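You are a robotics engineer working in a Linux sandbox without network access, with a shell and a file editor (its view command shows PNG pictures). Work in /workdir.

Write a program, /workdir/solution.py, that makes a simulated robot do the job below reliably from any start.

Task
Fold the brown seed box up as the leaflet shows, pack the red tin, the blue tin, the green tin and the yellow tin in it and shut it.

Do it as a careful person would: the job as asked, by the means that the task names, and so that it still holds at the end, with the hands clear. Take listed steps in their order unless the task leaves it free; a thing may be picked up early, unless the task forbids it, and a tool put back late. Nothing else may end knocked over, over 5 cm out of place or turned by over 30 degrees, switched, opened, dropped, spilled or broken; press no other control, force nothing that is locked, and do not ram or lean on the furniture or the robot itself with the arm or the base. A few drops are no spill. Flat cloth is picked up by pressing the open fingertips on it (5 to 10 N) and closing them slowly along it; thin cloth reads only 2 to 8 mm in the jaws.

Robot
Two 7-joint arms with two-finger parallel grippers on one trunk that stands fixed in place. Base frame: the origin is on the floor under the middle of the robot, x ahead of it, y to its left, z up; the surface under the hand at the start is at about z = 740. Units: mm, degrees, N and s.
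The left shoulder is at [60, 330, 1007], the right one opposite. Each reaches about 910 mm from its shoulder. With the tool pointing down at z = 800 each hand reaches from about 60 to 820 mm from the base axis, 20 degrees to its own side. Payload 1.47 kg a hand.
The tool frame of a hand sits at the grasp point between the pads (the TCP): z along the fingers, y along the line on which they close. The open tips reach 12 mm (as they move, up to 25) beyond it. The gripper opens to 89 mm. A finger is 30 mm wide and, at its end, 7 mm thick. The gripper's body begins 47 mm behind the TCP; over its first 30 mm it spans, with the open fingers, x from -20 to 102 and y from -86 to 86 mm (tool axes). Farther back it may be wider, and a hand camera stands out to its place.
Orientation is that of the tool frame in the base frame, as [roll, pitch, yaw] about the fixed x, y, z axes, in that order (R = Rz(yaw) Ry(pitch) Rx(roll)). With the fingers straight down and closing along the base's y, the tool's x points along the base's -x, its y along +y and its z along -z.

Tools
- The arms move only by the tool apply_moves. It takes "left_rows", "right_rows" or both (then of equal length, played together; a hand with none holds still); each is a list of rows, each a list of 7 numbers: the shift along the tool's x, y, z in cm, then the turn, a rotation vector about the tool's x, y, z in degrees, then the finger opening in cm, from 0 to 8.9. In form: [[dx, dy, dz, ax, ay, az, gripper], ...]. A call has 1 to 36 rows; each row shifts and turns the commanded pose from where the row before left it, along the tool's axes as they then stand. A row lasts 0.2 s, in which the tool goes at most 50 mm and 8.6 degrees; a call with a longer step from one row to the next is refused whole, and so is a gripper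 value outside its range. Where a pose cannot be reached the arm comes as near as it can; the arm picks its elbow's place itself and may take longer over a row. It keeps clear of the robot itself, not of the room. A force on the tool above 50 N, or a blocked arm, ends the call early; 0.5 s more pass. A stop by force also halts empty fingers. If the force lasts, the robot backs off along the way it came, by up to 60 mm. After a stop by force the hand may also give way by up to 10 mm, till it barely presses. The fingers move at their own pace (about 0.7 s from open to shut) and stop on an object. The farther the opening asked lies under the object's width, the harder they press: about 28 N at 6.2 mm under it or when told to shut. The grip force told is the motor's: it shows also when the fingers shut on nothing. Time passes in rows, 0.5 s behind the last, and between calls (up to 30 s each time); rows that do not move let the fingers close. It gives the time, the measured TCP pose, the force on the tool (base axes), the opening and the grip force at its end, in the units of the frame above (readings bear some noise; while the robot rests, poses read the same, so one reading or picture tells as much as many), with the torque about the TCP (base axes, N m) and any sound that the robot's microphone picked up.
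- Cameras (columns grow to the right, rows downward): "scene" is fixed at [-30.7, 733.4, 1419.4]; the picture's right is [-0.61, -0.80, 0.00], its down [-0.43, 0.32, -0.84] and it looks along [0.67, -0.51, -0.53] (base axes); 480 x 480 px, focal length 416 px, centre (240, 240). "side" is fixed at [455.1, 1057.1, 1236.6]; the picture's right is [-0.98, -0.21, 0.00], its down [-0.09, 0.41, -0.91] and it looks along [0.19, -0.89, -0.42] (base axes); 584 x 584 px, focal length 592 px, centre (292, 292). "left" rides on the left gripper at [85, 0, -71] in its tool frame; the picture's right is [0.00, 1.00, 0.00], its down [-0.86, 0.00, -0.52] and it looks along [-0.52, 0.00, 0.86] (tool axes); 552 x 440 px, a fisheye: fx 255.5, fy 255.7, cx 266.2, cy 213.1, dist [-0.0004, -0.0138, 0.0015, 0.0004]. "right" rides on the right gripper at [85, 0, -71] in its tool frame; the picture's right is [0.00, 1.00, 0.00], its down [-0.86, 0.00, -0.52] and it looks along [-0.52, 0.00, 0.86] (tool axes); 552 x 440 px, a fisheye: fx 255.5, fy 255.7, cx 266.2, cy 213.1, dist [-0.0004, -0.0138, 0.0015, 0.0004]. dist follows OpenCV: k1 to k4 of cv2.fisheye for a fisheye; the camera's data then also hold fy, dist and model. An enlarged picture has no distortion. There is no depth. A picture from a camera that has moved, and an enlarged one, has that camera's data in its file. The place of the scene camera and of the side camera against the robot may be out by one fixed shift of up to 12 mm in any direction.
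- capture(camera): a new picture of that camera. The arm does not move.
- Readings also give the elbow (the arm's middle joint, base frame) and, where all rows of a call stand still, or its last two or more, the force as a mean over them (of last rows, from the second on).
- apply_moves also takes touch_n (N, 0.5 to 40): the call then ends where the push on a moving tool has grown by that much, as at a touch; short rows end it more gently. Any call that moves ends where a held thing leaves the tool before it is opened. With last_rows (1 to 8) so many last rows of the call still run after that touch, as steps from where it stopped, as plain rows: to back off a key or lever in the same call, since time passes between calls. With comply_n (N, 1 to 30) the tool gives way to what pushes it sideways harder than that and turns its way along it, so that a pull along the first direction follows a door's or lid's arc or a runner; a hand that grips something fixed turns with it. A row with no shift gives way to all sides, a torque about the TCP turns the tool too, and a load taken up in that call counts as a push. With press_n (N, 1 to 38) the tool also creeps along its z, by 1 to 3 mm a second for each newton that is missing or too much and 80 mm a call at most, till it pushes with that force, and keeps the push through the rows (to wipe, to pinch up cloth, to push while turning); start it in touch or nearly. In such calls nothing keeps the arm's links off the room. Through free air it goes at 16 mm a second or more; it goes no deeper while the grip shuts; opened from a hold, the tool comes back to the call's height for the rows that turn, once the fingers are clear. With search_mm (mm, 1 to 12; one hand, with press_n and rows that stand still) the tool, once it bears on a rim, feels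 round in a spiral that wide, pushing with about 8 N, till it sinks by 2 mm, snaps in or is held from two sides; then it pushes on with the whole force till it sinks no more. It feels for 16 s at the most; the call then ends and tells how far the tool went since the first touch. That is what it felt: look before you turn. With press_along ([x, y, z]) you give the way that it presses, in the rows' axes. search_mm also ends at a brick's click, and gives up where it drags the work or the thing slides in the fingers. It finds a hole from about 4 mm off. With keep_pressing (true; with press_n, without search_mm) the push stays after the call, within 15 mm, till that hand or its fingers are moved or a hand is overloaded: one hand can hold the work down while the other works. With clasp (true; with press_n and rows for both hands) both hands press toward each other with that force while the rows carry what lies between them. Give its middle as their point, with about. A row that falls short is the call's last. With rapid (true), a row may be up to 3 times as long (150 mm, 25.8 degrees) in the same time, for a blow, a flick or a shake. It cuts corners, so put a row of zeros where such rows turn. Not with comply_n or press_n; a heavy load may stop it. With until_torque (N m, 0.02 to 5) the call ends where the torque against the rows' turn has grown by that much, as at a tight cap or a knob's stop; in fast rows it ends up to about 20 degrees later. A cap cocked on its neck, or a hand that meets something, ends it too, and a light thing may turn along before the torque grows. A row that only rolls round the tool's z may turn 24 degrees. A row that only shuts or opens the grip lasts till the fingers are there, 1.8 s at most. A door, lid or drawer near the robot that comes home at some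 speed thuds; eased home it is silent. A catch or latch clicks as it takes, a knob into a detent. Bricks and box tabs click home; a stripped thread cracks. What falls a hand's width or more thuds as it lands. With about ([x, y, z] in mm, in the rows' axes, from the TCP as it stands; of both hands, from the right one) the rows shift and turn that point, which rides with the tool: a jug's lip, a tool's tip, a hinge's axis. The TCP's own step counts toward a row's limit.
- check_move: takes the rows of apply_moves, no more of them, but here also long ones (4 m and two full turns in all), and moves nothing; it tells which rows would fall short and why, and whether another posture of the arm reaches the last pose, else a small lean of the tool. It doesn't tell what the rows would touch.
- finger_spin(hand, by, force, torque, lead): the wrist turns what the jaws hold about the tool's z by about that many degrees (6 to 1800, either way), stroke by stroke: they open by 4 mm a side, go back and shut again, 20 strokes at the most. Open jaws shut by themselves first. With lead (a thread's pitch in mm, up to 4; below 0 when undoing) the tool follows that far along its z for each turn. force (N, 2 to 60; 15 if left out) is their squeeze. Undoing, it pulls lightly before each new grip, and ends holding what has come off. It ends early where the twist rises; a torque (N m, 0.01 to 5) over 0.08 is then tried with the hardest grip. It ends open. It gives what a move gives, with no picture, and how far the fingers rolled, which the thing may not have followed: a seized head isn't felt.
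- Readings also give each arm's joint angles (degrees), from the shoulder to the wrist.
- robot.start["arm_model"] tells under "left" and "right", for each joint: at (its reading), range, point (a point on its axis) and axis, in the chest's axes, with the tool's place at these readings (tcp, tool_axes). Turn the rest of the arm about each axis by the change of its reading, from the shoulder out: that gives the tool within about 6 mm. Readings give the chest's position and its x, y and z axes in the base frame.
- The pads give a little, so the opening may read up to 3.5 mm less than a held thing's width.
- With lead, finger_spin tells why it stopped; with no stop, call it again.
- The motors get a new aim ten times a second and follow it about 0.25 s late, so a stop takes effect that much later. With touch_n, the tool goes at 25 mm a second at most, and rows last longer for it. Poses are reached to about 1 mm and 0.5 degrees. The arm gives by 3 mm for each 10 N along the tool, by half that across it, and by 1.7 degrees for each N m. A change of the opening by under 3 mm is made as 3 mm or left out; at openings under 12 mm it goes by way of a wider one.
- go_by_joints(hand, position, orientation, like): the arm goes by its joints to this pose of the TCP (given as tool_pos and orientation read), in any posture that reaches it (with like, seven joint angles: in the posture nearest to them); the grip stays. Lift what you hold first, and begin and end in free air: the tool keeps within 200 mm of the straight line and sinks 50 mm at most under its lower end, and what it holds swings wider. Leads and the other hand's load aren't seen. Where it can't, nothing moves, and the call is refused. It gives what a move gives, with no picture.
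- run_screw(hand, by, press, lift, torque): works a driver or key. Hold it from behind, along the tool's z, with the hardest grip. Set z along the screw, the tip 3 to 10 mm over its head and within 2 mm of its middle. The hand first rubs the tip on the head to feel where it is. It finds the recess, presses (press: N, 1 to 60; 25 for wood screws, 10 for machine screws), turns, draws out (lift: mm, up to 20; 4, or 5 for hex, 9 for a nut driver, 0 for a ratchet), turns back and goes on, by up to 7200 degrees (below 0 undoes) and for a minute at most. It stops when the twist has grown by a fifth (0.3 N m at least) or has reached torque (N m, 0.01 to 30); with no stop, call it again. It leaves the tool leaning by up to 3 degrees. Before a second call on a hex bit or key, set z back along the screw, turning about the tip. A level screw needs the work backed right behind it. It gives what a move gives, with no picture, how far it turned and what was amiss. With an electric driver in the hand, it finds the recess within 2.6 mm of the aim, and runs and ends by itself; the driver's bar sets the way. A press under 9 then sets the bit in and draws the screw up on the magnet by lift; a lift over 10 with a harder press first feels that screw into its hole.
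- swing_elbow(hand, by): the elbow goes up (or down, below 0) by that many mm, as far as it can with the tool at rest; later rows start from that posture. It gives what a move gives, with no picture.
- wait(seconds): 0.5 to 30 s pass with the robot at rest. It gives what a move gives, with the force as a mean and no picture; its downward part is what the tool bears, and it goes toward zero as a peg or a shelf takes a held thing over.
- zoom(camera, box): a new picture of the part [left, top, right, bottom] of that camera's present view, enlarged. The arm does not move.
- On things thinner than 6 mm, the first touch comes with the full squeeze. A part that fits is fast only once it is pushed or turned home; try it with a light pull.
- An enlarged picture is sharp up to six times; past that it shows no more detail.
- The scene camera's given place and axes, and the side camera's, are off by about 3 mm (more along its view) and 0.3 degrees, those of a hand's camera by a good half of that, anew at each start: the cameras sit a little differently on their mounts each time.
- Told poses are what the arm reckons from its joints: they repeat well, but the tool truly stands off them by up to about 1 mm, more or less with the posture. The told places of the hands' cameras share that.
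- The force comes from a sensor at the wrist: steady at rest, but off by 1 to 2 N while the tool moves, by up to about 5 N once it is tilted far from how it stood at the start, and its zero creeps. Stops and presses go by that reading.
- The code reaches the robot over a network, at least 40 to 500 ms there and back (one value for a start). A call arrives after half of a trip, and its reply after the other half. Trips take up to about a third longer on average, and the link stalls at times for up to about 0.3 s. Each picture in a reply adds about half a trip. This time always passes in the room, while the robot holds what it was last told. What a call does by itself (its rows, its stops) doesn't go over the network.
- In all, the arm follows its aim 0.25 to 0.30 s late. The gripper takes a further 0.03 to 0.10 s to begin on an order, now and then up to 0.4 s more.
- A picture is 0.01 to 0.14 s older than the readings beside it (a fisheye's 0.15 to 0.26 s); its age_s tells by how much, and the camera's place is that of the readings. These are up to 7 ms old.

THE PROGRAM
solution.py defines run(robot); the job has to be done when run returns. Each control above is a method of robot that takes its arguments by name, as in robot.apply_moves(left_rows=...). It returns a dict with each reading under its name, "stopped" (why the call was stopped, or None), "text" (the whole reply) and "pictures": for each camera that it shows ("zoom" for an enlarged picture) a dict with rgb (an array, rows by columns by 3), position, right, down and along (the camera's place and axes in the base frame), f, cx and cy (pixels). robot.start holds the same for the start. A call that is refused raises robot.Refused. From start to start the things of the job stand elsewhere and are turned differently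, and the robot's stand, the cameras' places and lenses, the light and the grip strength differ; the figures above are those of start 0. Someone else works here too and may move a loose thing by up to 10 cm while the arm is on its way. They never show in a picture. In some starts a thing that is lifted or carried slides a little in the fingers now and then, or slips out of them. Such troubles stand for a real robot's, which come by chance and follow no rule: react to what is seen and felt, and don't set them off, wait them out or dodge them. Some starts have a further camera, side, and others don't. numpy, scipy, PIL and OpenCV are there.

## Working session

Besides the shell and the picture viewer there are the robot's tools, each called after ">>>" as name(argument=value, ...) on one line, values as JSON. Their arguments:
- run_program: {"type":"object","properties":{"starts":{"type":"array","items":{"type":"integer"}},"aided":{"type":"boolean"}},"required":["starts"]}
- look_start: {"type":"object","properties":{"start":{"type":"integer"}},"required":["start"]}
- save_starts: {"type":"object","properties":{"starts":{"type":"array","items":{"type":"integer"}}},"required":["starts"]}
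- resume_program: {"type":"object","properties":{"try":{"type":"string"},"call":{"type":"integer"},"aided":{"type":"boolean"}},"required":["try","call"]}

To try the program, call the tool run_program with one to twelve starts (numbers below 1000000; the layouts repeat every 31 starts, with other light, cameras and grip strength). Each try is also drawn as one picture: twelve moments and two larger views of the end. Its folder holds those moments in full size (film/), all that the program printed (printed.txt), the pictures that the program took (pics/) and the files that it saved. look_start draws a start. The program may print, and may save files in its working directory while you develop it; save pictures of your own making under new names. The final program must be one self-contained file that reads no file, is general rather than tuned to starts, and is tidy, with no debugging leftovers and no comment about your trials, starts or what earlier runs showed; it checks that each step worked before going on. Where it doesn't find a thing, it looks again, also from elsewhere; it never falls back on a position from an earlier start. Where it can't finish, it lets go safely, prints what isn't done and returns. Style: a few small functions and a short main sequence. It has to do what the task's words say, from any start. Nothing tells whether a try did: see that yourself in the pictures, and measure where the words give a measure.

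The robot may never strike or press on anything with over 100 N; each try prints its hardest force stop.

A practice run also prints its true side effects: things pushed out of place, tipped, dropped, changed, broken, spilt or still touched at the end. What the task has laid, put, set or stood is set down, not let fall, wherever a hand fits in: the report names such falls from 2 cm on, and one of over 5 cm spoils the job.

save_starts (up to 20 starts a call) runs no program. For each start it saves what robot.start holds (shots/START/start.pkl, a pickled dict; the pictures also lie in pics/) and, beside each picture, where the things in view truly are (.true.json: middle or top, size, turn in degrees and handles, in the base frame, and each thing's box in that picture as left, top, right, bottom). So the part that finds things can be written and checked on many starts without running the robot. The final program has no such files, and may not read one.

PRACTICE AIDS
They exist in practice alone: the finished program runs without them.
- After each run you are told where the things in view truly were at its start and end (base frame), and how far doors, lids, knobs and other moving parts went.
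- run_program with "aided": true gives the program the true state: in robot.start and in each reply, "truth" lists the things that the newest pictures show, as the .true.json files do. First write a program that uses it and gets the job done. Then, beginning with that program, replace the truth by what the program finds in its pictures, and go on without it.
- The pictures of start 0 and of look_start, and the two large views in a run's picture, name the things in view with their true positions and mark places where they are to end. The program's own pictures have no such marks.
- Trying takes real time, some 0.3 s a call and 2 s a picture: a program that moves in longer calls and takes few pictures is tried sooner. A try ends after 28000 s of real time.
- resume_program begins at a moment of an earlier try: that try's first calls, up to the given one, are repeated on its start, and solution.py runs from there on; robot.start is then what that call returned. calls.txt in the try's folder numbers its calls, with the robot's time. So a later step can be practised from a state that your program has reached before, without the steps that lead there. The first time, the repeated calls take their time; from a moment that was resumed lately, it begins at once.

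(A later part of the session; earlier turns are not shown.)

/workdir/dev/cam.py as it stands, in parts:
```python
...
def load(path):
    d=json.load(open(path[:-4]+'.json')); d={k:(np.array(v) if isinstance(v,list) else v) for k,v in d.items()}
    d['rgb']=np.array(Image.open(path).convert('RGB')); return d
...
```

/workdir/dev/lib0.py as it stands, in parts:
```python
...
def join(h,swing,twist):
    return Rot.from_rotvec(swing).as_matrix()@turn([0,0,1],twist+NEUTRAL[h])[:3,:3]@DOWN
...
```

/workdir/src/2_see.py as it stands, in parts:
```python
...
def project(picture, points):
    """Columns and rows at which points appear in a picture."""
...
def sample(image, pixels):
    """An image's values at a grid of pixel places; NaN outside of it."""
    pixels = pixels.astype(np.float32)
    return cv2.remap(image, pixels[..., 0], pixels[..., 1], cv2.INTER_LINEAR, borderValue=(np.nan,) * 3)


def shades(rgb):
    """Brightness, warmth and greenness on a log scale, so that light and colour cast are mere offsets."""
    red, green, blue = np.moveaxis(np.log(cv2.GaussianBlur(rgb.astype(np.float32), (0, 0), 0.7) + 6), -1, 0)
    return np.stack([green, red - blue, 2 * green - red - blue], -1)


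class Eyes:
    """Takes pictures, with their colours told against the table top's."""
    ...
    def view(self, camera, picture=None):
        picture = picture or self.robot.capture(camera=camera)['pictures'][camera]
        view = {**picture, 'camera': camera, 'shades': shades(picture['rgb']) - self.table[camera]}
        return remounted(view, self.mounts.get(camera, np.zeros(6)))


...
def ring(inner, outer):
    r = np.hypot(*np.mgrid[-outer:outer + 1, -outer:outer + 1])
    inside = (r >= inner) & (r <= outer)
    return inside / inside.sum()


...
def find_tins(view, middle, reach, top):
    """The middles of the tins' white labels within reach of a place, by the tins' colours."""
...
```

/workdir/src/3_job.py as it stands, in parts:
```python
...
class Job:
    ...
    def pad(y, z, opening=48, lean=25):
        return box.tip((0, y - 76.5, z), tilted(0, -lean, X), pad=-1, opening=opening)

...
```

```bash
cd /workdir && cat src/3_job.py; cat dev/shim.py
```

```text
# ---------------------------------------------------------------- looking and holding

class Job:
    """The arms, the cameras and what has been seen so far."""

    def __init__(self, robot):
        self.arms, self.eyes, self.box = Arms(robot), Eyes(robot), Box()
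        self.edge = self.room = None
        self.middle = np.array([520, 170, TABLE])

    def find_box(self, views, creases=()):
        """Places the box, and measures these creases, by some views; tells whether it was found."""
        box = self.box

        def judged(pose, angles, scanned=()):
            pose, angles = fit_box(views, pose, angles, self.edge)
            for panel in scanned:
                angles[panel] = scan_crease(views, pose, angles, self.edge, panel)
                pose, angles = fit_box(views, pose, angles, self.edge)
            return agreement(views, pose, angles, self.edge), pose, angles

        found = [] if box.pose is None else [judged(box.pose, box.angles, creases)]
        if not found or found[0][0] < 0.85:
            found += [judged(pose, box.angles) for pose in search_box(views, box.angles, self.edge)]
        share, pose, angles = max(found, key=lambda candidate: candidate[0])
        if share > 0.7:
            box.pose = pose
            box.angles.update({panel: angles[panel] for panel in creases})
        return share > 0.7

    def look(self, hands=HANDS, creases=()):
        """Looks for the box with these hands' cameras; if need be from higher up, and with the scene camera."""
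        self.arms.wait(0.5)
        for cameras in (hands, hands, (*hands, 'scene')):
            views = [self.eyes.view(camera) for camera in cameras]
            if self.find_box(views, creases):
                return views
            self.arms.travel({hand: frame([0, 20 * OUTWARD[hand], 45]) @ self.arms.aim[hand] for hand in hands})
        raise Trouble('the box is nowhere to be seen')

    def aside(self, hand, spread=170):
        """A pose out of the other hand's way, from which the camera overlooks the table."""
        out = OUTWARD[hand] * Y
        return tip_at(self.middle + spread * out + 180 * Z, leaning(out, 10))

    def watch(self, *hands, y=0, creases=()):
        """Lifts hands to their own sides of the box and looks at it from there."""
        centre = self.box.point([0, y, 115])
        self.arms.travel({hand: tip_at(centre + 120 * OUTWARD[hand] * Y, leaning(OUTWARD[hand] * Y, 22))
                          for hand in hands})
        return self.look(hands, creases)

    def overlook(self, creases=()):
        self.arms.travel({hand: self.aside(hand) for hand in HANDS})
        return self.look(HANDS, creases)

    def clearance(self, points):
        cells = np.moveaxis((points - GROUND[0, 0])[..., :2] / CELL, -1, 0)
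        return ndimage.map_coordinates(self.room, cells, order=1, mode='nearest')


def survey(job):
    """Finds the table's edge, the blank and the free room on the table."""
    arms = job.arms
    first = [job.eyes.view(camera) for camera in (*HANDS, 'scene')]
    job.edge = table_edge(first[:2])
    for hand in HANDS:
        arms.rearrange(hand, job.aside(hand))
    views = job.overlook()
    job.edge = table_edge(views)
    job.room = free_room(first + views, job.box, job.edge)


def calibrate(job):
    """Learns how the hands' cameras sit on their mounts, by seeing the blank with the hands turned two ways."""
    job.arms.travel({hand: tip_at(job.box.point([0, 90, 140]) + 110 * OUTWARD[hand] * Y, tilted(0, 15 * OUTWARD[hand], X))
                     for hand in HANDS})
    views, before = job.look(), job.box.pose
    views += job.watch(*HANDS, y=40)
    if not is_at(job.box, before, 12):
        raise Trouble('the blank has been moved')
    job.eyes.mounts = mount_errors(views, job.box.pose, job.edge)
    job.edge = table_edge(job.look())


@contextmanager
def holding(job, hand, way, axes, force=20, across=15):
    """A closed hand comes in along a way of points, pins the card at the last, and afterwards leaves again."""
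    path = [job.box.tip(point, axes, across) for point in way]
    job.arms.travel({hand: path[0]})
    unloaded = job.arms.force(hand)
    job.arms.move({hand: path[1:-1] + [raised(path[-1][0], z) for z in (9, 5, 2, -1, -4)]})
    job.arms.press(hand, force, unloaded)
    yield
    job.arms.move({hand: [raised(path[-1][0], 9)] + path[-2::-1]}, step=12)


def holding_base(job, hand, toward=(1, 0), y=0):
    sign = job.box.side_of(hand)
    return holding(job, hand, [(20 * sign, y, 75), (20 * sign, y, 3)], leaning([sign * toward[0], toward[1], 0], 22))


def crease(job, hand, panel, rest, fold, y=0):
    """Folds a panel, each time a little further, until it is seen to rest near enough to an angle."""
    for further in (0, 5, 10, None):
        if job.box.angles[panel] >= rest - 13:
            return
        if further is None:
            raise Trouble(f'the {panel} does not stay folded')
        fold(further)
        job.box.angles[panel] = rest
        job.watch(hand, y=y, creases=[panel])


def outer_face(hinge, outward, angle, radius, off=0, inward=Z):
    """A point on (or off) the outside of a panel that is folded from outward toward inward by an angle."""
    along, normal = cos(angle) * outward + sin(angle) * inward, sin(angle) * outward - cos(angle) * inward
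    return hinge + radius * along + (HALF_CARD + off) * normal


# ---------------------------------------------------------------- moving the box

def station(job, x, yaw, part):
    """The pose at this x and yaw, nearest to the middle of the work, at which a panel has room beside it."""
    for y in job.middle[1] + np.arange(0, 70, 5):
        if job.clearance(moved(placed((x, y, yaw)), part)).min() > 12:
            break
    return np.array([x, y, yaw])


def plan_route(job, goal):
    """Frames that lead the box to a goal, clear of other things and with its weight over the table."""
    pose = job.box.pose
    start, end = (moved(placed(p), BALANCE) for p in (pose, goal))
    turned = (goal[2] - pose[2] + 150) % 360 - 150
    rim = (border_points(panel_frames((0, 0, 0), job.box.angles))[::5] - BALANCE) @ [1, 1j, 0]

    def route(via):
        return np.vstack([np.linspace([*start[:2], 0], via, 11)[:-1], np.linspace(via, [*end[:2], turned], 11)])

    def cost(via):
        x, y, yaw = route(via).T
        swept = (x + 1j * y)[:, None] + np.exp(1j * np.radians(pose[2] + yaw))[:, None] * rim
        room = job.clearance(np.stack([swept.real, swept.imag, 0 * swept.real], -1))
        return abs(np.diff(swept, axis=0)).max(axis=1).sum() + 0.2 * (np.maximum(0, 25 - room.min(axis=1)) ** 2).sum()

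    vias = [(x, y, share * turned) for x in job.edge + np.arange(55, 200, 20)
            for y in job.middle[1] + np.arange(-60, 150, 20) for share in np.linspace(0, 1, 6)]
    best = min(vias + [(*(start + end)[:2] / 2, turned / 2)], key=cost)
    return [placed((x, y, pose[2] + yaw)) @ frame(-BALANCE) for x, y, yaw in route(best)]


def drag_spots(job, frames):
    """Two spots on the blank, far apart, that stay over the table and in the hands' reach along the frames."""
    spots = np.array([(x, y, 3) for x in range(-90, 91, 15) for y in range(-125, 251, 15)
                      if abs(x) <= 45 or -90 < y < 90 or (abs(x) <= 75 and 170 < y < 225)])
    tracks = np.array([moved(T, spots) for T in frames])
    usable = {hand: ((tracks[..., 0] > job.edge + 30)
                     & (np.hypot(tracks[..., 0] - 60, tracks[..., 1] - 245 * OUTWARD[hand]) < 665)).all(axis=0)
              for hand in HANDS}
    apart = (tracks[:, :, None, 1] - tracks[:, None, :, 1]).min(axis=0)
    off_balance = np.linalg.norm((spots[:, None] + spots[None]) / 2 - BALANCE, axis=-1)
    merit = np.where(usable['left'][:, None] & usable['right'] & (apart > 110), np.minimum(apart, 220) - off_balance / 2, -np.inf)
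    pair = np.unravel_index(np.argmax(merit), merit.shape)
    return dict(zip(HANDS, spots[list(pair)])) if np.isfinite(merit.max()) else None


def is_at(box, goal, within=6, degrees=3):
    return np.hypot(*(box.pose - goal)[:2]) < within and abs(wrap(box.pose[2] - goal[2])) < degrees


def drag_to_edge(job):
    """Slides the blank under two fingertips until its front end overhangs the table."""
    arms, box = job.arms, job.box
    goal = station(job, job.edge + 36, -90, [(148, y, 0) for y in range(-30, 130, 10)])
    axes = {hand: leaning(OUTWARD[hand] * Y, 20) for hand in HANDS}
    for _ in range(14):
        if is_at(box, goal):
            return
        frames = plan_route(job, goal)
        while True:
            spots = drag_spots(job, frames)
            tracks = {hand: np.array([moved(T, spot) for T in frames]) for hand, spot in (spots or {}).items()}
            if spots and max(np.linalg.norm(np.diff(t, axis=0), axis=1).sum() for t in tracks.values()) < 190:
                break
            if len(frames) < 3:
                raise Trouble('the blank lies out of reach')
            frames.pop()
        # The card lags behind the fingertips, so they overshoot at both ends.
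        paths = {hand: [tip_at(p + 0.2 * (p - track.mean(axis=0)), axes[hand], 15) for p in track]
                 for hand, track in tracks.items()}
        arms.travel({hand: raised(paths[hand][0], 50) for hand in HANDS})
        arms.move({hand: [raised(path[0], z) for z in (9, 5, 2, -1, -3, -5, -5, -5)] for hand, path in paths.items()})
        arms.move({hand: [raised(T, -5) for T in path] for hand, path in paths.items()})
        arms.move({hand: [raised(path[-1], 50)] for hand, path in paths.items()})
        job.overlook()
    raise Trouble('the blank does not slide to the edge of the table')


def carry(job, goal):
    """The left hand takes the tray by a side wall and moves it, just clear of the table, to a pose."""
    arms, box = job.arms, job.box
    hold = tip_at((81.5, 30, 10), tilted(0, 0, -Y))
    for _ in range(5):
        if is_at(box, goal, 10, 4):
            return
        frames = plan_route(job, goal)
        arms.travel({'right': job.aside('right', 330), 'left': (raised(frames[0] @ hold, 60), 30)})
        arms.move({'left': [frames[0] @ hold]}, step=15)
        if 1 < arms.grip('left', 0) < 6:
            arms.move({'left': [raised(T @ hold, 8) for T in frames] + [frames[-1] @ hold]}, step=15)
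        arms.grip('left', 30)
        arms.shift('left', 70 * Z)
        job.watch(*HANDS, y=40)
    raise Trouble('the tray does not get to its place')


# ---------------------------------------------------------------- folding

def fold_flank(job, hand, part, y_lift, y_push, top, seconds):
    """Lifts a side or a lid wing where it overhangs the table, then pushes it over from behind."""
    box, sign = job.box, job.box.side_of(hand)
    hinge, rim = corners(flank(1, part))[0, 0], corners(flank(1, part))[:, 0].max()

    def finger(angle, y, off=0, beside=0):
        axes = leaning(sign * X, np.interp(angle, [110, 160], [25, 5]))
        radius, past = (rim - hinge, 10) if angle < 65 else (rim - hinge - 8.5, 0)
        point = outer_face([sign * (hinge + beside), y, HALF_CARD], sign * X, angle, radius, off)
        return box.tip(point + past * axes[:, 2], axes, -15)[0]

    now, lifted = box.angles[flank(sign, part)], top / 2
    if now < 30:
        path = [finger(now, y_lift, beside=14)] + [finger(a, y_lift) for a in np.arange(now, lifted, 7)]
        path += [finger(lifted - 27, y, 3) for y in (y_lift, y_push)]
        now = lifted - 17
    else:
        path = [finger(now, y_push, beside=14)]
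    job.arms.travel({hand: raised(path[0], 70)})
    job.arms.move({hand: path + [finger(a, y_push) for a in [*np.arange(now, top - 20, 8), *np.linspace(top - 20, top, 9)]]})
    job.arms.wait(seconds)
    clear = finger(66, y_push, 12)
    job.arms.move({hand: [finger(a, y_push) for a in np.arange(top - 20, 70, -15)] + [clear, raised(clear, 50)]})


def raise_side(job, hand):
    sign = job.box.side_of(hand)

    def fold(further):
        fold_flank(job, hand, 'side', -58, -10, 170 + further, 15)
        # The ears meet the table on the way, which bends them back.
        job.box.angles.update({flank(sign, ear): -42 for ear in ('front ear', 'back ear')})

    crease(job, hand, flank(sign, 'side'), 95, fold)


def fold_ear(job, hand, end, top):
    """Sweeps the front (end -1) or back (end 1) ear of a raised side round into the box."""
    box, sign = job.box, job.box.side_of(hand)

    def finger(angle, off=0):
        hinge = [sign * (80 + np.interp(angle, [30, 80], [16, -18])),
                 end * (74.7 + np.interp(angle, [-20, 20], [-8, 8])) - 1.5, 18]
        point = outer_face(hinge, end * Y, angle, 34.5 - 1.5 * end, off, -sign * X)
        return box.tip(point, tilted(15 * sign, 15 * (end < 0), sign * X))[0]

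    now = min(60, box.angles[flank(sign, 'back ear' if end > 0 else 'front ear')] - 10)
    job.arms.travel({hand: raised(finger(now, 14), 50)})
    job.arms.move({hand: [finger(now, 14)] + [finger(a) for a in [*np.arange(now, top, 10), top]]}, step=15)
    job.arms.wait(4)
    job.arms.move({hand: [finger(top - 20), finger(top - 40), raised(finger(top - 40), 50)]}, step=15)


def square_side(job, hand):
    """Nudges a side upright again, since folding its ears levers it open."""
    sign = job.box.side_of(hand)
    path = [job.box.tip((sign * x, 0, z), leaning(sign * X, 25), -15) for x, z in ((108, 70), (108, 32), (80.5, 32))]
    job.arms.travel({hand: path[0]})
    job.arms.move({hand: path[1:] + path[-1:] * 4 + path[1::-1]}, step=12)


def turn_ears_in(job, hand):
    sign = job.box.side_of(hand)
    crease(job, hand, flank(sign, 'back ear'), 90, lambda further: fold_ear(job, hand, 1, 172 + further))
    square_side(job, hand)
    crease(job, hand, flank(sign, 'front ear'), 83, lambda further: fold_ear(job, hand, -1, 155 + further))
    square_side(job, hand)


def lift_from_beside(job, hand, under, reach_in, top, let_go):
    """Slips a slanting finger under an overhanging panel from the side, and folds the panel up to an angle.

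    under(angle, off) is the fingertip's place at x = 0."""
    sign = job.box.side_of(hand)

    def finger(angle, x=reach_in, off=0):
        return job.box.tip(under(angle, off) + sign * x * X, leaning(sign * X, 45), -15)[0]

    beside, leaving = finger(0, reach_in + 45, 8), finger(let_go, reach_in + 55, 8)
    job.arms.travel({hand: raised(beside, 95)})
    job.arms.move({hand: [beside, finger(0, off=8)] + [finger(a) for a in np.linspace(0, top, 16)]})
    job.arms.wait(2)
    job.arms.move({hand: [finger(a) for a in np.linspace(top, let_go, 7)]
                   + [finger(let_go, off=8), leaving, raised(leaving, max(0, TABLE + 95 - leaving[2, 3]))]})


def raise_front_wall(job, hand):
    def under(angle, off):
        return outer_face([0, -86.5, -18.5], -Y, angle, np.interp(angle, [0, 60], [22, 42]), off)

    crease(job, hand, 'front wall', 46, lambda further: lift_from_beside(job, hand, under, 62, 90, 40))


def roll_front_wall(job, hand):
    """Curls the wall top over and the inner wall down, and clicks the tabs into their slots."""
< truncated lines 317-351 >
...eft'):
        raise_side(job, 'right')
    job.watch(*HANDS)
    with holding_base(job, 'right'):
        raise_side(job, 'left')
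        turn_ears_in(job, 'left')
    job.watch(*HANDS)
    with holding_base(job, 'left', toward=(0.6, 0.8), y=25):
        job.watch('right')
        turn_ears_in(job, 'right')
        raise_front_wall(job, 'right')
        roll_front_wall(job, 'right')
    job.watch(*HANDS)


def holding_lid(job, hand, toward=(1, 0)):
    """Lays the raised lid flat on the table, which tips the empty tray up, and pins it there."""
    sign = job.box.side_of(hand)
    way = [outer_face([-5 * sign, 76.5, HALF_CARD], Y, angle, 103.5, -3) for angle in (*range(64, 10, -6), 0)]
    return holding(job, hand, [way[0] + [0, 15, 25]] + way, leaning([sign * toward[0], toward[1], 0], 25))


def fold_wing(job, hand):
    crease(job, hand, flank(job.box.side_of(hand), 'lid wing'), 59,
           lambda further: fold_flank(job, hand, 'lid wing', 236, 190, 122 + further, 0.5), y=190)


def fold_flap(job, hand, top):
    box, sign = job.box, job.box.side_of(hand)

    def under(angle, off):
        return outer_face([0, 270.6, -13.5], Y, angle, np.interp(angle, [0, 60], [20, 32]), off)

    def finger(point):
        return box.tip(np.add(point, [5 * sign, 269.6, 0]), leaning(sign * X, 30), 15)[0]

    def pushing(angle, off=0):
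        return finger(outer_face(HALF_CARD * Z, Y, angle, 27, off))

    if box.angles['lid flap'] < 20:
        lift_from_beside(job, hand, under, 50, 80, 40)
    job.arms.travel({hand: finger((0, 42, 60))})
    job.arms.move({hand: [finger((0, y, z)) for y, z in ((42, 0), (30, 2), (24, 8), (14, 16))]
                   + [pushing(a) for a in np.linspace(90, top, 8)]}, step=10)
    job.arms.wait(10)
    job.arms.move({hand: [pushing(a) for a in range(150, 70, -15)] + [pushing(75, 10), raised(pushing(75, 10), 50)]})


def fold_lid(job):
    """Leaflet steps 7 and 8: back wall up, then the lid's wings and flap in."""
    def under(angle, off):
        return outer_face([0, 83.5, -11], Y, angle, 160, 1.5 * off)

    carry(job, station(job, job.edge + 196, 90, [(-135, y, 0) for y in range(-80, 190, 10)]))
    with holding_base(job, 'left', toward=(1, -0.3), y=-10):
        crease(job, 'right', 'back wall', 40, lambda further: lift_from_beside(job, 'right', under, 66, 92, 36), y=100)
    job.watch(*HANDS, y=100)
    with holding_lid(job, 'right'):
        job.box.angles.update({'base': 35, 'back wall': 35})
        job.watch('left', y=190)
        fold_wing(job, 'left')
    job.arms.shift('right', -120 * Y, step=40)
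    with holding_lid(job, 'left'):
        job.watch('right', y=190)
        fold_wing(job, 'right')
        crease(job, 'right', 'lid flap', 87, lambda further: fold_flap(job, 'right', 155 + further), y=190)
    job.arms.shift('left', 120 * Y, step=40)
    lift_from_beside(job, 'right', under, 66, 26, 26)
    job.box.angles['base'] = 0
    job.watch(*HANDS, y=40, creases=['back wall'])
    nearer = min(job.box.pose[0], max(535, job.edge + 95))
    carry(job, station(job, nearer, 90, [(-100, y, 0) for y in range(-80, 81, 10)]))


# ---------------------------------------------------------------- packing and shutting

PLACES = {'red': (34, -27), 'blue': (34, 30), 'green': (-34, -27), 'yellow': (-34, 30)}


def over(point, z, azimuth=0):
    """The pose of the right hand with the middle of its pads at a height over a point."""
    axes = tilted(-20, 0, [cos(azimuth), sin(azimuth), 0])
    return frame([point[0], point[1], TABLE + z] - 20 * axes[:, 2], axes)


def tins_below(job, point, z, reach):
    job.arms.travel({'right': (over(point, z), 68)})
    return find_tins(job.eyes.view('right'), point, reach, TABLE + 30)


def spot_tin(job, colour):
    """Looks over the table for a tin and ends above it; gives the tins seen from there."""
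    for x, y in ((60, -320), (20, -60), (120, -460), (-60, -420), (-60, -160), (140, -220)):
        tins = tins_below(job, job.middle + [x, y, 0], 200, 300)
        for _ in range(3):
            if colour in tins:
                aimed, tins = tins[colour], tins_below(job, tins[colour], 85, 150)
                if colour in tins and np.linalg.norm(tins[colour] - aimed) < 25:
                    return tins
    raise Trouble(f'the {colour} tin is nowhere to be seen')


def grip_azimuth(job, tin, others):
    """The turn of the hand at which the fingers have room on both sides of a tin."""
    card = border_points(panel_frames(job.box.pose, job.box.angles))
    rims = [other + 24 * np.array([cos(a), sin(a), 0]) for other in others for a in range(0, 360, 20)]
    things = np.vstack([card[(card[:, 2] > TABLE + 10) & (card[:, 2] < TABLE + 50)], *rims])[:, :2]

    def room(azimuth):
        fingers = tin[:2] + np.outer([-38, 38], [-sin(azimuth), cos(azimuth)])
        return min(np.linalg.norm(things[:, None] - fingers, axis=-1).min(), 18) - abs(azimuth) / 100

    return max(range(-90, 90, 15), key=room)


def pack(job, colour):
    """Sets a tin on its place in the tray, and sees that it lies there."""
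    arms, box, hand = job.arms, job.box, 'right'
    arms.travel({'left': job.aside('left', 230)})
    tins = spot_tin(job, colour)
    tin = tins.pop(colour)
    job.look(['left'])
    place, square = box.point([*PLACES[colour], 30]), box.pose[2] - 90
    if np.linalg.norm(tin - place) < 9:
        return
    azimuth, on_board = grip_azimuth(job, tin, tins.values()), job.clearance(tin[None])[0] < 15
    arms.move({hand: [over(tin, 70, azimuth), over(tin, 21 if on_board else 16, azimuth)]})
    if not 42 < arms.grip(hand, 40) < 50:
        raise Trouble(f'the fingers miss the {colour} tin')
    arms.move({hand: [over(tin, 72, azimuth), over(place, 72, square), over(place, 32, square)]})
    arms.shift(hand, -20 * Z, step=3, touch_n=3)
    arms.move({hand: [(arms.aim[hand], 54)] * 3 + [over(place, 80, square)]})
    tins = tins_below(job, place, 100, 120)
    if colour not in tins or np.linalg.norm(tins[colour] - place) > 9:
        raise Trouble(f'the {colour} tin is not on its place in the box')


def lid_point(back_wall, lid, x, radius, off=0):
    """A point on the outside of the lid, for these angles of the back wall and the lid."""
    hinge = np.array([x, 76.5 + 43.1 * cos(back_wall), HALF_CARD + 43.1 * sin(back_wall)])
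    return outer_face(hinge, Y, back_wall + lid, radius, off)


def behind_lid(box, back_wall, lid, off=0, x=0, radius=125):
    """The waypoint of a closed right hand that pushes the lid from behind."""
    if back_wall + lid < 90:
        point = lid_point(back_wall, lid, x, 144.5, off) - 22 * Z
    else:
        point = lid_point(back_wall, lid, x, radius, off)
    return box.tip(point + 7 * Y, tilted(-20, 0, X), -15)


def astride_wing(box, hand, lid, x, opening=33, off=0):
    """The waypoint of a hand with one finger on the lid at x and the other on the wing beside it."""
    sign, slope = box.side_of(hand), max(90 + lid, 128)
    axes = pointing([1.15 * sign * cos(slope), 0, -1], [0, cos(slope), sin(slope)])
    pad = np.sign(axes[:, 1] @ [0, sin(slope), -cos(slope)])
    return box.tip(lid_point(90, lid, sign * x, 115, off) + axes[:, 2], axes, 14, pad, opening)


def swing_lid_over(job):
    """With the left hand on the front wall, the right one brings the lid over till the wings near the sides."""
    arms, box = job.arms, job.box
    first = box.angles['back wall'] - 6
    start = behind_lid(box, first, 0, 10)[0]
    arms.travel({'right': raised(start, 90)})
    arms.move({'right': [start]})
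    with holding(job, 'left', [(35, -73, 85), (35, -73, 46)], tilted(20, -15, -Y), force=11, across=-8):
        arms.move({'right': [behind_lid(box, a, 0) for a in np.linspace(first, 90, 7)]
                   + [behind_lid(box, 90, a) for a in (10, 20, 30, 35)]}, step=15)
        arms.move({'right': [astride_wing(box, 'right', 36, x, 0) for x in (10, 70)]
                   + [astride_wing(box, 'right', 38, 70, opening) for opening in (12, 20, 27, 33)]}, step=10)
    arms.shift('left', 125 * Y, step=40)


def guide_wings_in(job):
    arms, box = job.arms, job.box

    def both(*places, step):
        arms.move({hand: [astride_wing(box, hand, *place) for place in places] for hand in HANDS}, step)

    arms.travel({'left': astride_wing(box, 'left', 38, 135, off=8)})
    arms.move({'left': [astride_wing(box, 'left', 38, 70, off=8)]}, step=15)
    both((38, 70), (38, 52), step=3)
    both(*[(lid, 52) for lid in (45, 52, 58, 64)], step=5)
    both((64, 70), (64, 110, 33, 30), step=8)


def tuck_flap_in(job):
    arms, box = job.arms, job.box

    def on_lid(lid, off=0):
        return behind_lid(box, 90, lid, off, -15, 110)

    def at_flap(y, z=53, x=20):
        return box.tip((x, y, z), tilted(20, -10, -Y), -15)

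    arms.travel({'left': at_flap(-105, 70, 130), 'right': on_lid(62, 40)})
    arms.move({'left': [at_flap(-95)], 'right': [on_lid(62, 5)]}, step=15)
    arms.move({'right': [on_lid(70)]}, step=6)
    arms.move({'left': [at_flap(-63.5)]}, step=6)
    arms.move({'right': [on_lid(75), on_lid(80)]}, step=4)
    arms.move({'left': [at_flap(-95), at_flap(-100, 90, 150)]}, step=15)
    arms.move({'right': [on_lid(lid) for lid in (85, 88, 90, 91.5, 91.5)]}, step=4)
    arms.move({'right': [on_lid(90, 60)]}, step=15)


def shut(job):
    job.arms.rearrange('right', job.aside('right'))
    job.watch(*HANDS, y=40)
    swing_lid_over(job)
    guide_wings_in(job)
    job.box.angles.update({'back wall': 90, 'lid': 62, 'left lid wing': 88, 'right lid wing': 88})
    job.look(creases=['lid'])
    tuck_flap_in(job)
    job.box.angles.update({'lid': 90, 'lid flap': 90})
    job.watch(*HANDS, creases=['lid'])


def run(robot):
    job = Job(robot)
    survey(job)
    drag_to_edge(job)
    calibrate(job)
    fold_tray(job)
    fold_lid(job)
    for colour in PLACES:
        pack(job, colour)
    shut(job)


# ======== development shim ========
import sys, pickle, inspect, os, time as _time
np.set_printoptions(suppress=True, linewidth=200, precision=1)
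SHORT={'front wall':'FW','wall top':'WT','inner wall':'IW','left front ear':'LFE','right front ear':'RFE','left back ear':'LBE','right back ear':'RBE','left side':'LS','right side':'RS','back wall':'BW','lid':'LID','lid flap':'FL','left lid wing':'LW','right lid wing':'RW'}
class Spy:
    def __init__(s, robot):
        s.r=robot; s.start=robot.start; s.Refused=robot.Refused; s.n=BASE_CALL; s.ang={}; s.shown={}; s.box=None; s.tins=[]; s.plan=''; s.note(robot.start)
    def note(s,r):
        tins=[]
        for t in r.get('truth',[]):
            if t['name']=='brown seed box': s.box=[*t['centre'],t['yaw'],t['tilt']]
            elif 'now' in t and t['name'][15:] in SHORT: s.ang[t['name'][15:]]=t['now']
            elif t['name'].endswith('tin'): tins.append(t['centre'])
        if tins: s.tins=tins
    def __getattr__(s,name):
        def call(**kw):
            r=getattr(s.r,name)(**kw); s.n+=1; s.note(r)
            who=[f.function for f in inspect.stack(0)[1:8] if f.function not in('move','<lambda>','__enter__','__exit__','call','crease','run','<module>','real_run','<dictcomp>','<listcomp>')][:2]
            now={SHORT[k]:round(v) for k,v in s.ang.items()}
            if s.box: now['box']=','.join(str(round(v)) for v in s.box)
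            ch=' '.join(f'{k}={v}' for k,v in now.items() if (s.shown.get(k,0)!=v if k=='box' else abs(s.shown.get(k,0)-v)>1))
            for e in ch.split(): s.shown[e.split('=')[0]]=now[e.split('=')[0]]
            o=''
            if 'left_wrist_force' in r and name!='capture':
                for h in HANDS:
                    F=np.array(r[h+'_wrist_force']); w=r[h+'_width']
                    if np.linalg.norm(F)>2.5: o+=f" {h[0]}F{','.join(str(round(v)) for v in F)}"
                    if w>0.5 and s.shown.get(h)!=round(w): o+=f" {h[0]}w{w}"
                    s.shown[h]=round(w)
            ex=[e[:170] for e in r['text'].split('\n') if e and not e.startswith(('time','left_','right_','chest')) and 'stops so far' not in e and 'joints allow' not in e] if name=='apply_moves' else []
            if s.plan and who[0]!='travel': ex.append(s.plan); s.plan=''
            if ex and 'out of reach' in ' '.join(ex): ex.append(str([r[h+'_joint angles'] for h in HANDS]))
            if name not in('capture','zoom') and (ch or ex or (who[0] not in('travel','shift') and who!=['wait','look'])): print(f"{s.n} t{r['time']:.0f} {'<'.join(who)}{o} {ch}",*ex)
            return r
        return call
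def keep(job,views,tag,**kw):
    spy=job.arms.robot
    pickle.dump(dict(views=[{k:v for k,v in w.items() if k!='shades'} for w in views],box=spy.box,ang=dict(spy.ang),tins=spy.tins,table=job.eyes.table,mounts=job.eyes.mounts,
        edge=job.edge,room=job.room,pose=job.box.pose,angles=dict(job.box.angles),aim=job.arms.aim,jaw=dict(job.arms.jaw),who=[f.function for f in inspect.stack(0)[2:7]],**kw),open(f'{tag}_{spy.n:03d}.pkl','wb'))
_find=Job.find_box; _agree=agreement; _shares=[]
def agreement(*a):
    _shares.append(_agree(*a)); return _shares[-1]
def find_box(job,views,creases=()):
    spy=job.arms.robot; before=(job.box.pose,dict(job.box.angles)); _shares.clear(); ok=_find(job,views,creases); keep(job,views,'look',creases=creases,before=before)
    o=f"   see{spy.n} {' '.join(f'{s:.2f}' for s in _shares)}"
    if ok and spy.box:
        x,y,z,yaw,tilt=spy.box; d=76.5*(1-cos(tilt)); o+=' err '+','.join(f'{v:.1f}' for v in job.box.pose-[x+d*sin(yaw),y-d*cos(yaw),yaw])
    elif ok: o+=' at '+','.join(f'{v:.0f}' for v in job.box.pose)
    print(o,*[f"{SHORT.get(c,c)}~{job.box.angles[c]:.0f}" for c in creases],'' if ok else 'LOST'); return ok
Job.find_box=find_box
_tins=find_tins
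def find_tins(view,*a):
    f=_tins(view,*a); job=JOB[0]; keep(job,[view],'tin',args=a); T=np.array(job.arms.robot.tins or [[0,0,0]])
    print('   tins',*[c[0]+','.join(f'{v:.0f}' for v in (p-T[np.argmin(np.hypot(*(T-p)[:,:2].T))])[:2]) for c,p in f.items()]); return f
_spots=drag_spots
def drag_spots(job,frames):
    r=_spots(job,frames); T=frames[-1]; job.arms.robot.plan=f"to {T[0,3]:.0f},{T[1,3]:.0f},{np.degrees(np.arctan2(T[1,0],T[0,0])):.0f} by {[v[:2].tolist() for v in (r or {}).values()]}"; return r
JOB=[]; _init=Job.__init__
def init(job,robot): _init(job,robot); JOB.append(job)
Job.__init__=init
def restore(robot,path):
    L=pickle.load(open(path,'rb')); robot.start={**robot.r.wait(seconds=.5),'pictures':{}}; robot.ang.update(L['ang']); job=Job(robot); robot.n+=1
    job.eyes.table,job.eyes.mounts,job.edge,job.room,job.box.pose,job.box.angles,job.arms.aim,job.arms.jaw=[L[k] for k in 'table mounts edge room pose angles aim jaw'.split()]
    return job
real_run=run
def run(robot):
    sys.stdout=open('log.txt','w',buffering=1); t=_time.time()
    try: (resume if BASE_CALL else real_run)(Spy(robot))
    except Exception:
        import traceback; print(traceback.format_exc()[-700:])
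    print('real',round(_time.time()-t))
```

```bash
cd /workdir && sed -n 308,366p src/3_job.py; cat dev/ed.py; cat dev/t1.py; ls runs | tail; ls runs/046_start13 | head -80; nproc
```

```text
def raise_front_wall(job, hand):
    def under(angle, off):
        return outer_face([0, -86.5, -18.5], -Y, angle, np.interp(angle, [0, 60], [22, 42]), off)

    crease(job, hand, 'front wall', 46, lambda further: lift_from_beside(job, hand, under, 62, 90, 40))


def roll_front_wall(job, hand):
    """Curls the wall top over and the inner wall down, and clicks the tabs into their slots."""
    arms, box = job.arms, job.box

    def pad(y, z, opening=48, lean=25):
        return box.tip((0, y - 76.5, z), tilted(0, -lean, X), pad=-1, opening=opening)

    def squeezing(angle):
        y, lean = 7 + 27 * cos(angle) + 1.5 * sin(angle), min(25, 35 * (1 - angle / 90))
        return pad(y - 2 * cos(angle), 44.5 - 32 * sin(angle) + 1.5 * cos(angle), (y + 1.5) / cos(lean), lean)

    arms.travel({hand: pad(-85, 110, lean=0)})
    arms.travel({hand: pad(-88, 42, lean=0)})
    arms.move({hand: [pad(-89 * cos(a) - 9, 89 * sin(a) - 7.5, lean=np.interp(a, [35, 80], [0, 20])) for a in range(30, 86, 5)]})
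    arms.move({hand: [pad(*p) for p in ((-5, 78), (8, 76), (17, 71), (25, 63), (30, 54), (32, 46), (32, 40), (31, 34))]}, step=4)
    arms.move({hand: [squeezing(a) for a in range(30, 91, 15) for _ in range(3)]}, step=5)
    arms.grip(hand, 3)
    for _ in range(7):
        if arms.width(hand) < 12:
            break
        arms.shift(hand, 2 * Z)
        arms.grip(hand, 3)
    closed = arms.width(hand) < 12
    arms.grip(hand, 35)
    arms.shift(hand, 45 * Z)
    if not closed:
        raise Trouble('the inner wall does not go down')
    arms.grip(hand, 0)
    with holding(job, hand, [(0, -73, 58), (0, -73, 46)], tilted(0, 0, X), force=19, across=0):
        arms.wait(1)
    box.angles.update({panel: 90 for panel in PANELS if box.angles[panel]}, **{'wall top': 82, 'inner wall': 97})
    job.watch(hand, creases=['front wall'])


def fold_tray(job):
    """Leaflet steps 2 to 6: sides up, ears in, front wall up, over and down."""
    with holding_base(job, 'left'):
        raise_side(job, 'right')
    job.watch(*HANDS)
    with holding_base(job, 'right'):
        raise_side(job, 'left')
        turn_ears_in(job, 'left')
    job.watch(*HANDS)
    with holding_base(job, 'left', toward=(0.6, 0.8), y=25):
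        job.watch('right')
        turn_ears_in(job, 'right')
        raise_front_wall(job, 'right')
        roll_front_wall(job, 'right')
    job.watch(*HANDS)


def holding_lid(job, hand, toward=(1, 0)):
def sub(s,a,b):
    assert s.count(a)==1,(s.count(a),a); return s.replace(a,b)
def between(s,a,b,new):
    i=s.index(a); j=s.index(b,i); return s[:i]+new+s[j:]
exec(open('src/1_base.py').read()+open('src/2_see.py').read())
import pickle,json,types
from PIL import Image
ims=[]
for s in range(31):
    st=pickle.load(open(f'shots/{s}/start.pkl','rb')); E=Eyes(types.SimpleNamespace(start=st))
    th=json.load(open(f'shots/{s}/pics/000_right.true.json'))['things']
    t=[x for x in json.load(open(f'shots/{s}/pics/000_left.true.json'))['things'] if x['name']=='brown seed box'][0]
    V=[E.view(c,st['pictures'][c]) for c in ('left','right','scene')]
    b=Box(); b.pose=np.array([*t['centre'][:2],t['yaw']])
    e=table_edge(V[:2]); room=free_room(V,b,e)
    tins=np.array([x['centre'] for x in th if x['name']=='tin'])
    f=find_tins(V[1],(600,0),400,771)
    print(s,e,[table_edge([v]) for v in V],{c[0]:round(float(np.hypot(*(tins-p)[:,:2].T).min()),1) for c,p in f.items()})
    im=np.dstack([np.clip(room*3,0,255)]*3).astype(np.uint8); im[room==0]=(255,0,0); im[GROUND[...,0]<e]//=2
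    for o in outlines(b.pose,b.angles): cv2.polylines(im,[np.round((o-GROUND[0,0])[:,1::-1]/CELL).astype(np.int32)],True,(0,0,255))
    ims.append(im[::-1,::-1])
ims+=[ims[0]*0]*4
Image.fromarray(np.vstack([np.hstack(ims[i*5:i*5+5]) for i in range(7)])).resize((1200,1066)).save('view/a.png')
038_start18
039_start18
040_start18
041_start18
042_start18
043_start18
044_start18
045_start18
046_start13
046_start3
calls.txt
film
film.png
log.txt
look_005.pkl
look_010.pkl
look_015.pkl
look_022.pkl
look_027.pkl
look_032.pkl
look_044.pkl
look_048.pkl
look_060.pkl
look_066.pkl
look_073.pkl
look_079.pkl
look_086.pkl
look_091.pkl
look_096.pkl
look_103.pkl
look_111.pkl
look_139.pkl
look_143.pkl
look_152.pkl
look_164.pkl
look_169.pkl
look_177.pkl
look_183.pkl
look_187.pkl
look_194.pkl
look_200.pkl
look_211.pkl
look_215.pkl
look_224.pkl
look_235.pkl
look_246.pkl
look_257.pkl
look_267.pkl
look_271.pkl
look_289.pkl
look_301.pkl
pics
printed.txt
solution.py
tin_227.pkl
tin_229.pkl
tin_238.pkl
tin_240.pkl
tin_248.pkl
tin_251.pkl
tin_259.pkl
tin_261.pkl
2
```

```bash
cd /workdir && cat > dev/t7.py <<'E'
exec(open('src/1_base.py').read()+open('src/2_see.py').read())
import pickle,json,types,glob
from PIL import Image
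ims=[]
for s in range(0,31):
    st=pickle.load(open(f'shots/{s}/start.pkl','rb')); E=Eyes(types.SimpleNamespace(start=st))
    th=json.load(open(f'shots/{s}/pics/000_right.true.json'))['things']
    tins=np.array([x['centre'] for x in th if x['name'].endswith('tin')])
    v=E.view('right',st['pictures']['right'])
    m=tins.mean(axis=0); span=np.arange(-100,100.)
    grid=np.stack(np.meshgrid(m[0]-span,m[1]-span,771,indexing='ij'),-1)[:,:,0]
    im=np.nan_to_num(sample(v['rgb'].astype(np.float32),project(v,grid))).astype(np.uint8).copy()
    f=find_tins(v,(600,0),400,771)
    cv2.putText(im,f"{s} "+''.join(c[0] for c in f),(2,14),0,.5,(0,0,0))
    print(s,{c[0]:round(float(np.hypot(*(tins-p)[:,:2].T).min()),1) for c,p in f.items()},end='; ')
    ims.append(im)
ims+=[ims[0]*0]*5
Image.fromarray(np.vstack([np.hstack(ims[i*6:i*6+6]) for i in range(6)])).save('view/a.png')
E
python3 dev/t7.py; python3 -c "
import pickle
L=pickle.load(open('/workdir/runs/046_start13/tin_229.pkl','rb')); print(L.keys())
L=pickle.load(open('/workdir/runs/046_start13/look_257.pkl','rb')); print(L.keys())"
```

```text
0 {'r': 2.8, 'g': 2.2, 'y': 2.8}; 1 {'r': 1.0, 'b': 1.0, 'g': 1.0, 'y': 3.0}; 2 {'r': 4.1, 'b': 4.0, 'g': 4.0, 'y': 4.0}; 3 {'r': 1.4, 'b': 1.4, 'g': 1.4, 'y': 2.2}; 4 {'r': 3.2, 'g': 2.0, 'y': 1.0}; 5 {'r': 2.2, 'b': 2.2, 'g': 1.0, 'y': 2.0}; 6 {'r': 1.0, 'b': 1.0, 'g': 1.4, 'y': 1.0}; 7 {'r': 4.5, 'b': 3.2, 'g': 4.1, 'y': 3.6}; 8 {'r': 2.0, 'b': 2.0, 'g': 1.4, 'y': 1.4}; 9 {'r': 5.0, 'g': 4.5, 'y': 3.6}; 10 {'r': 2.2, 'g': 1.4, 'y': 1.4}; 11 {'b': 4.5, 'g': 4.5, 'y': 4.5}; 12 {'r': 3.6, 'g': 4.5, 'y': 3.2}; 13 {'r': 3.2, 'b': 3.2, 'g': 3.2, 'y': 3.0}; 14 {'r': 1.4, 'y': 1.0}; 15 {'r': 2.0, 'y': 1.4}; 16 {'r': 2.2, 'b': 2.0, 'g': 2.0, 'y': 2.0}; 17 {'r': 3.0, 'g': 4.0, 'y': 4.1};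 18 {'r': 3.2, 'b': 3.2, 'g': 3.0, 'y': 2.0}; 19 {'r': 0.0, 'b': 1.0, 'g': 1.4, 'y': 0.0}; 20 {'r': 2.2, 'b': 1.4, 'g': 2.2, 'y': 2.0}; 21 {'r': 4.1, 'b': 4.1, 'g': 4.1, 'y': 4.1}; 22 {'r': 3.2, 'y': 4.5}; 23 {'r': 2.8, 'b': 3.6, 'g': 2.2, 'y': 2.2}; 24 {'r': 5.1, 'b': 6.3, 'g': 5.4, 'y': 6.7}; 25 {'r': 0.0, 'g': 1.0, 'y': 1.0}; 26 {'r': 2.2, 'g': 2.0, 'y': 3.0}; 27 {'r': 1.4, 'b': 1.0, 'g': 2.0, 'y': 1.0}; 28 {'r': 2.0, 'b': 3.0, 'g': 3.0, 'y': 3.2}; 29 {'r': 3.2, 'b': 3.2, 'g': 3.2, 'y': 4.1}; 30 {'r': 1.0, 'g': 1.4, 'y': 1.0}; dict_keys(['views', 'box', 'ang', 'tins', 'table', 'tools', 'jaw', 'who'])
dict_keys(['views', 'box', 'ang', 'tins', 'table', 'tools', 'jaw', 'who', 'creases'])
```

View /workdir/view/a.png

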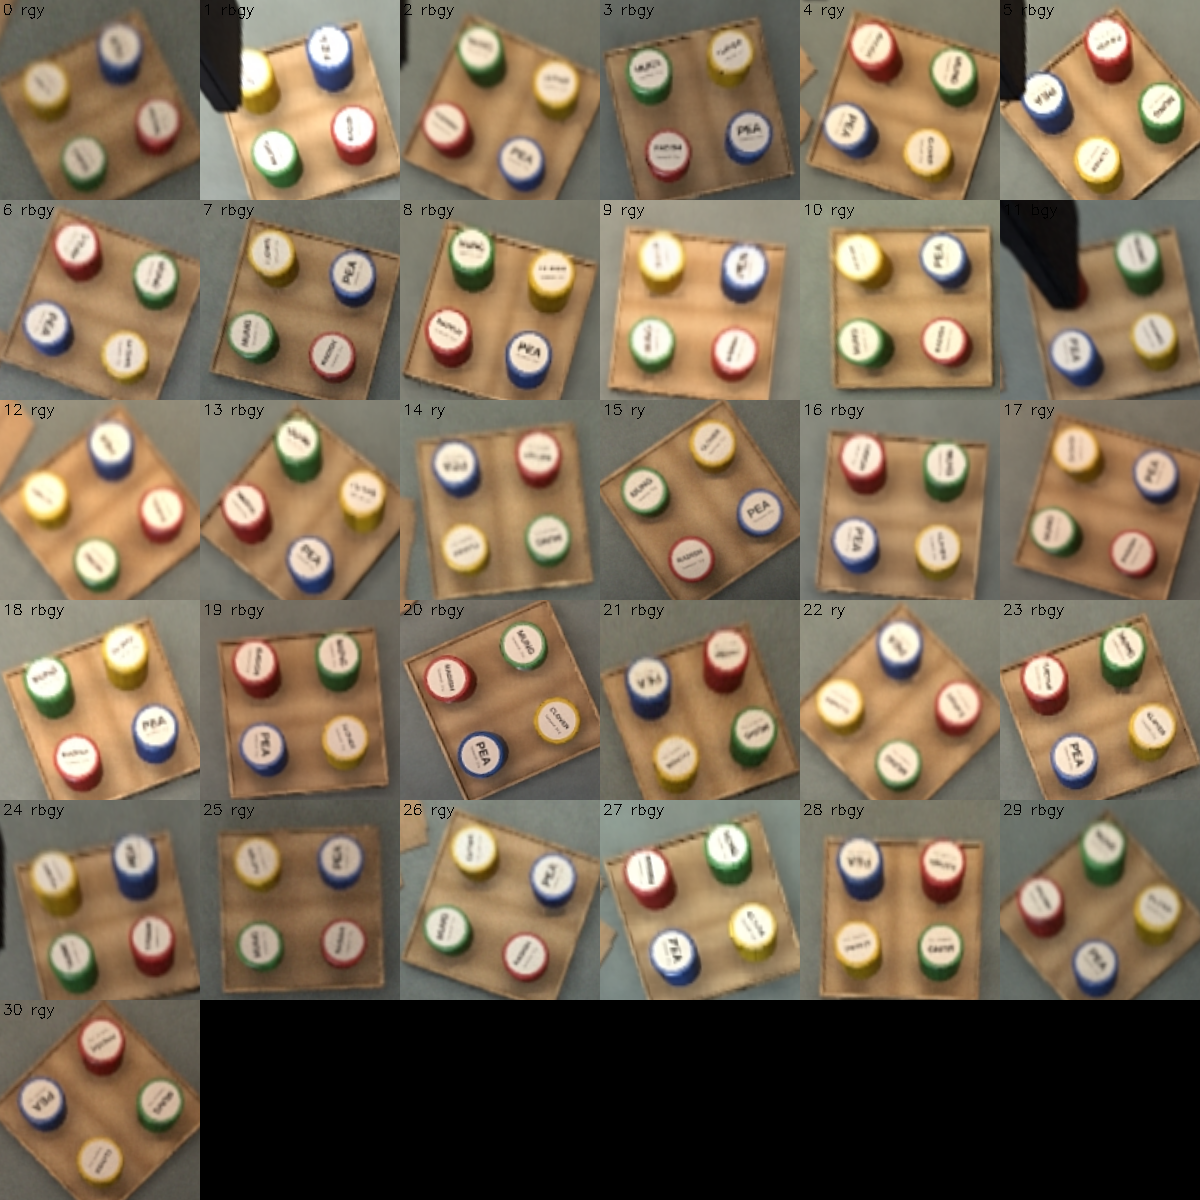

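```bash
cd /workdir && cat > dev/t8.py <<'E'
exec(open('src/1_base.py').read()+open('src/2_see.py').read())
import pickle,json,types,glob
from PIL import Image
def cands(view,middle,reach,top):
    span = np.arange(-reach, reach + 1.0)
    grid = np.stack(np.meshgrid(middle[0] + span, middle[1] + span, top, indexing='ij'), -1)[:, :, 0]
    seen = np.nan_to_num(sample(view['shades'], project(view, grid)), nan=0)
    rgb=np.nan_to_num(sample(view['rgb'].astype(np.float32),project(view,grid))).astype(np.uint8)
    palest = np.exp(seen[..., 0] - np.maximum(0, (seen[..., 2] + abs(seen[..., 1])) / 2))
    label, rim = (cv2.filter2D(palest, -1, ring(*radii)) for radii in ((12, 19), (20, 25)))
    contrast = (label - rim) / (label + 0.3)
    peaks = (contrast == ndimage.maximum_filter(contrast, 35)) & (contrast > 0.15) & (label > 0.6)
    d=cv2.filter2D(seen,-1,ring(20,23))-cv2.filter2D(seen,-1,ring(0,16)); w=cv2.filter2D(seen,-1,ring(0,16))
    P=np.pad(rgb,((30,30),(30,30),(0,0)))
    return [(grid[i,j],contrast[i,j],label[i,j],d[i,j],w[i,j],P[i:i+60,j:j+60]) for i,j in zip(*np.nonzero(peaks))]
R=[]
for s in range(0,31):
    st=pickle.load(open(f'shots/{s}/start.pkl','rb')); E=Eyes(types.SimpleNamespace(start=st))
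    th=json.load(open(f'shots/{s}/pics/000_right.true.json'))['things']
    tins=np.array([x['centre'] for x in th if x['name'].endswith('tin')])
    v=E.view('right',st['pictures']['right'])
    R+=[(np.hypot(*(tins-c[0])[:,:2].T).min()<9,*c) for c in cands(v,(600,0),400,771)]
for f in sorted(glob.glob('runs/046_start13/tin_*.pkl'))+[f'runs/046_start13/look_{n}.pkl' for n in (235,246,257,267,271)]:
    L=pickle.load(open(f,'rb')); tins=np.array(L['tins'])
    for v in L['views']:
        v['shades']=shades(v['rgb'])-L['table'][v['camera']]
        R+=[(2*(np.hypot(*(tins-c[0])[:,:2].T).min()<9),*c) for c in cands(v,(600,0),400,770)]
im=np.full((900,1200,3),255,np.uint8)
for ok,p,c,l,d,w,pic in R:
    x,y=int(480+d[1]*400),int(450-d[2]*380)
    if 15<x<1185 and 15<y<885:
        im[y-15:y+15,x-15:x+15]=cv2.resize(pic,(30,30),interpolation=cv2.INTER_AREA)
        if not ok: cv2.rectangle(im,(x-15,y-15),(x+15,y+15),(255,0,255))
cv2.line(im,(480,0),(480,900),(0,0,0)); cv2.line(im,(0,450),(1200,450),(0,0,0))
Image.fromarray(im).save('view/a.png')
np.set_printoptions(precision=2,suppress=True)
for k in (0,1,2):
    A=np.array([[c,l,*w] for ok,p,c,l,d,w,pic in R if ok==k]); print(k,len(A)); print(np.percentile(A,[0,5,50,95,100],axis=0))
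E
python3 dev/t8.py
```

```text
0 313
[[ 0.15  0.6  -0.44 -0.24 -0.18]
 [ 0.15  0.66 -0.28 -0.08 -0.16]
 [ 0.16  0.95 -0.   -0.   -0.  ]
 [ 0.31  1.37  0.39  0.2   0.02]
 [ 0.35  1.59  0.56  0.59  0.13]]
1 123
[[ 0.33  0.99  0.15 -0.06 -0.1 ]
 [ 0.37  1.44  0.37 -0.01 -0.09]
 [ 0.43  1.6   0.48  0.11 -0.07]
 [ 0.49  1.69  0.56  0.15 -0.02]
 [ 0.53  1.77  0.62  0.18  0.04]]
2 52
[[ 0.35  0.68 -0.45  0.08 -0.1 ]
 [ 0.42  1.15  0.22  0.1  -0.09]
 [ 0.52  1.37  0.33  0.14 -0.08]
 [ 0.62  1.54  0.46  0.18 -0.06]
 [ 0.63  1.68  0.6   0.19 -0.04]]
```

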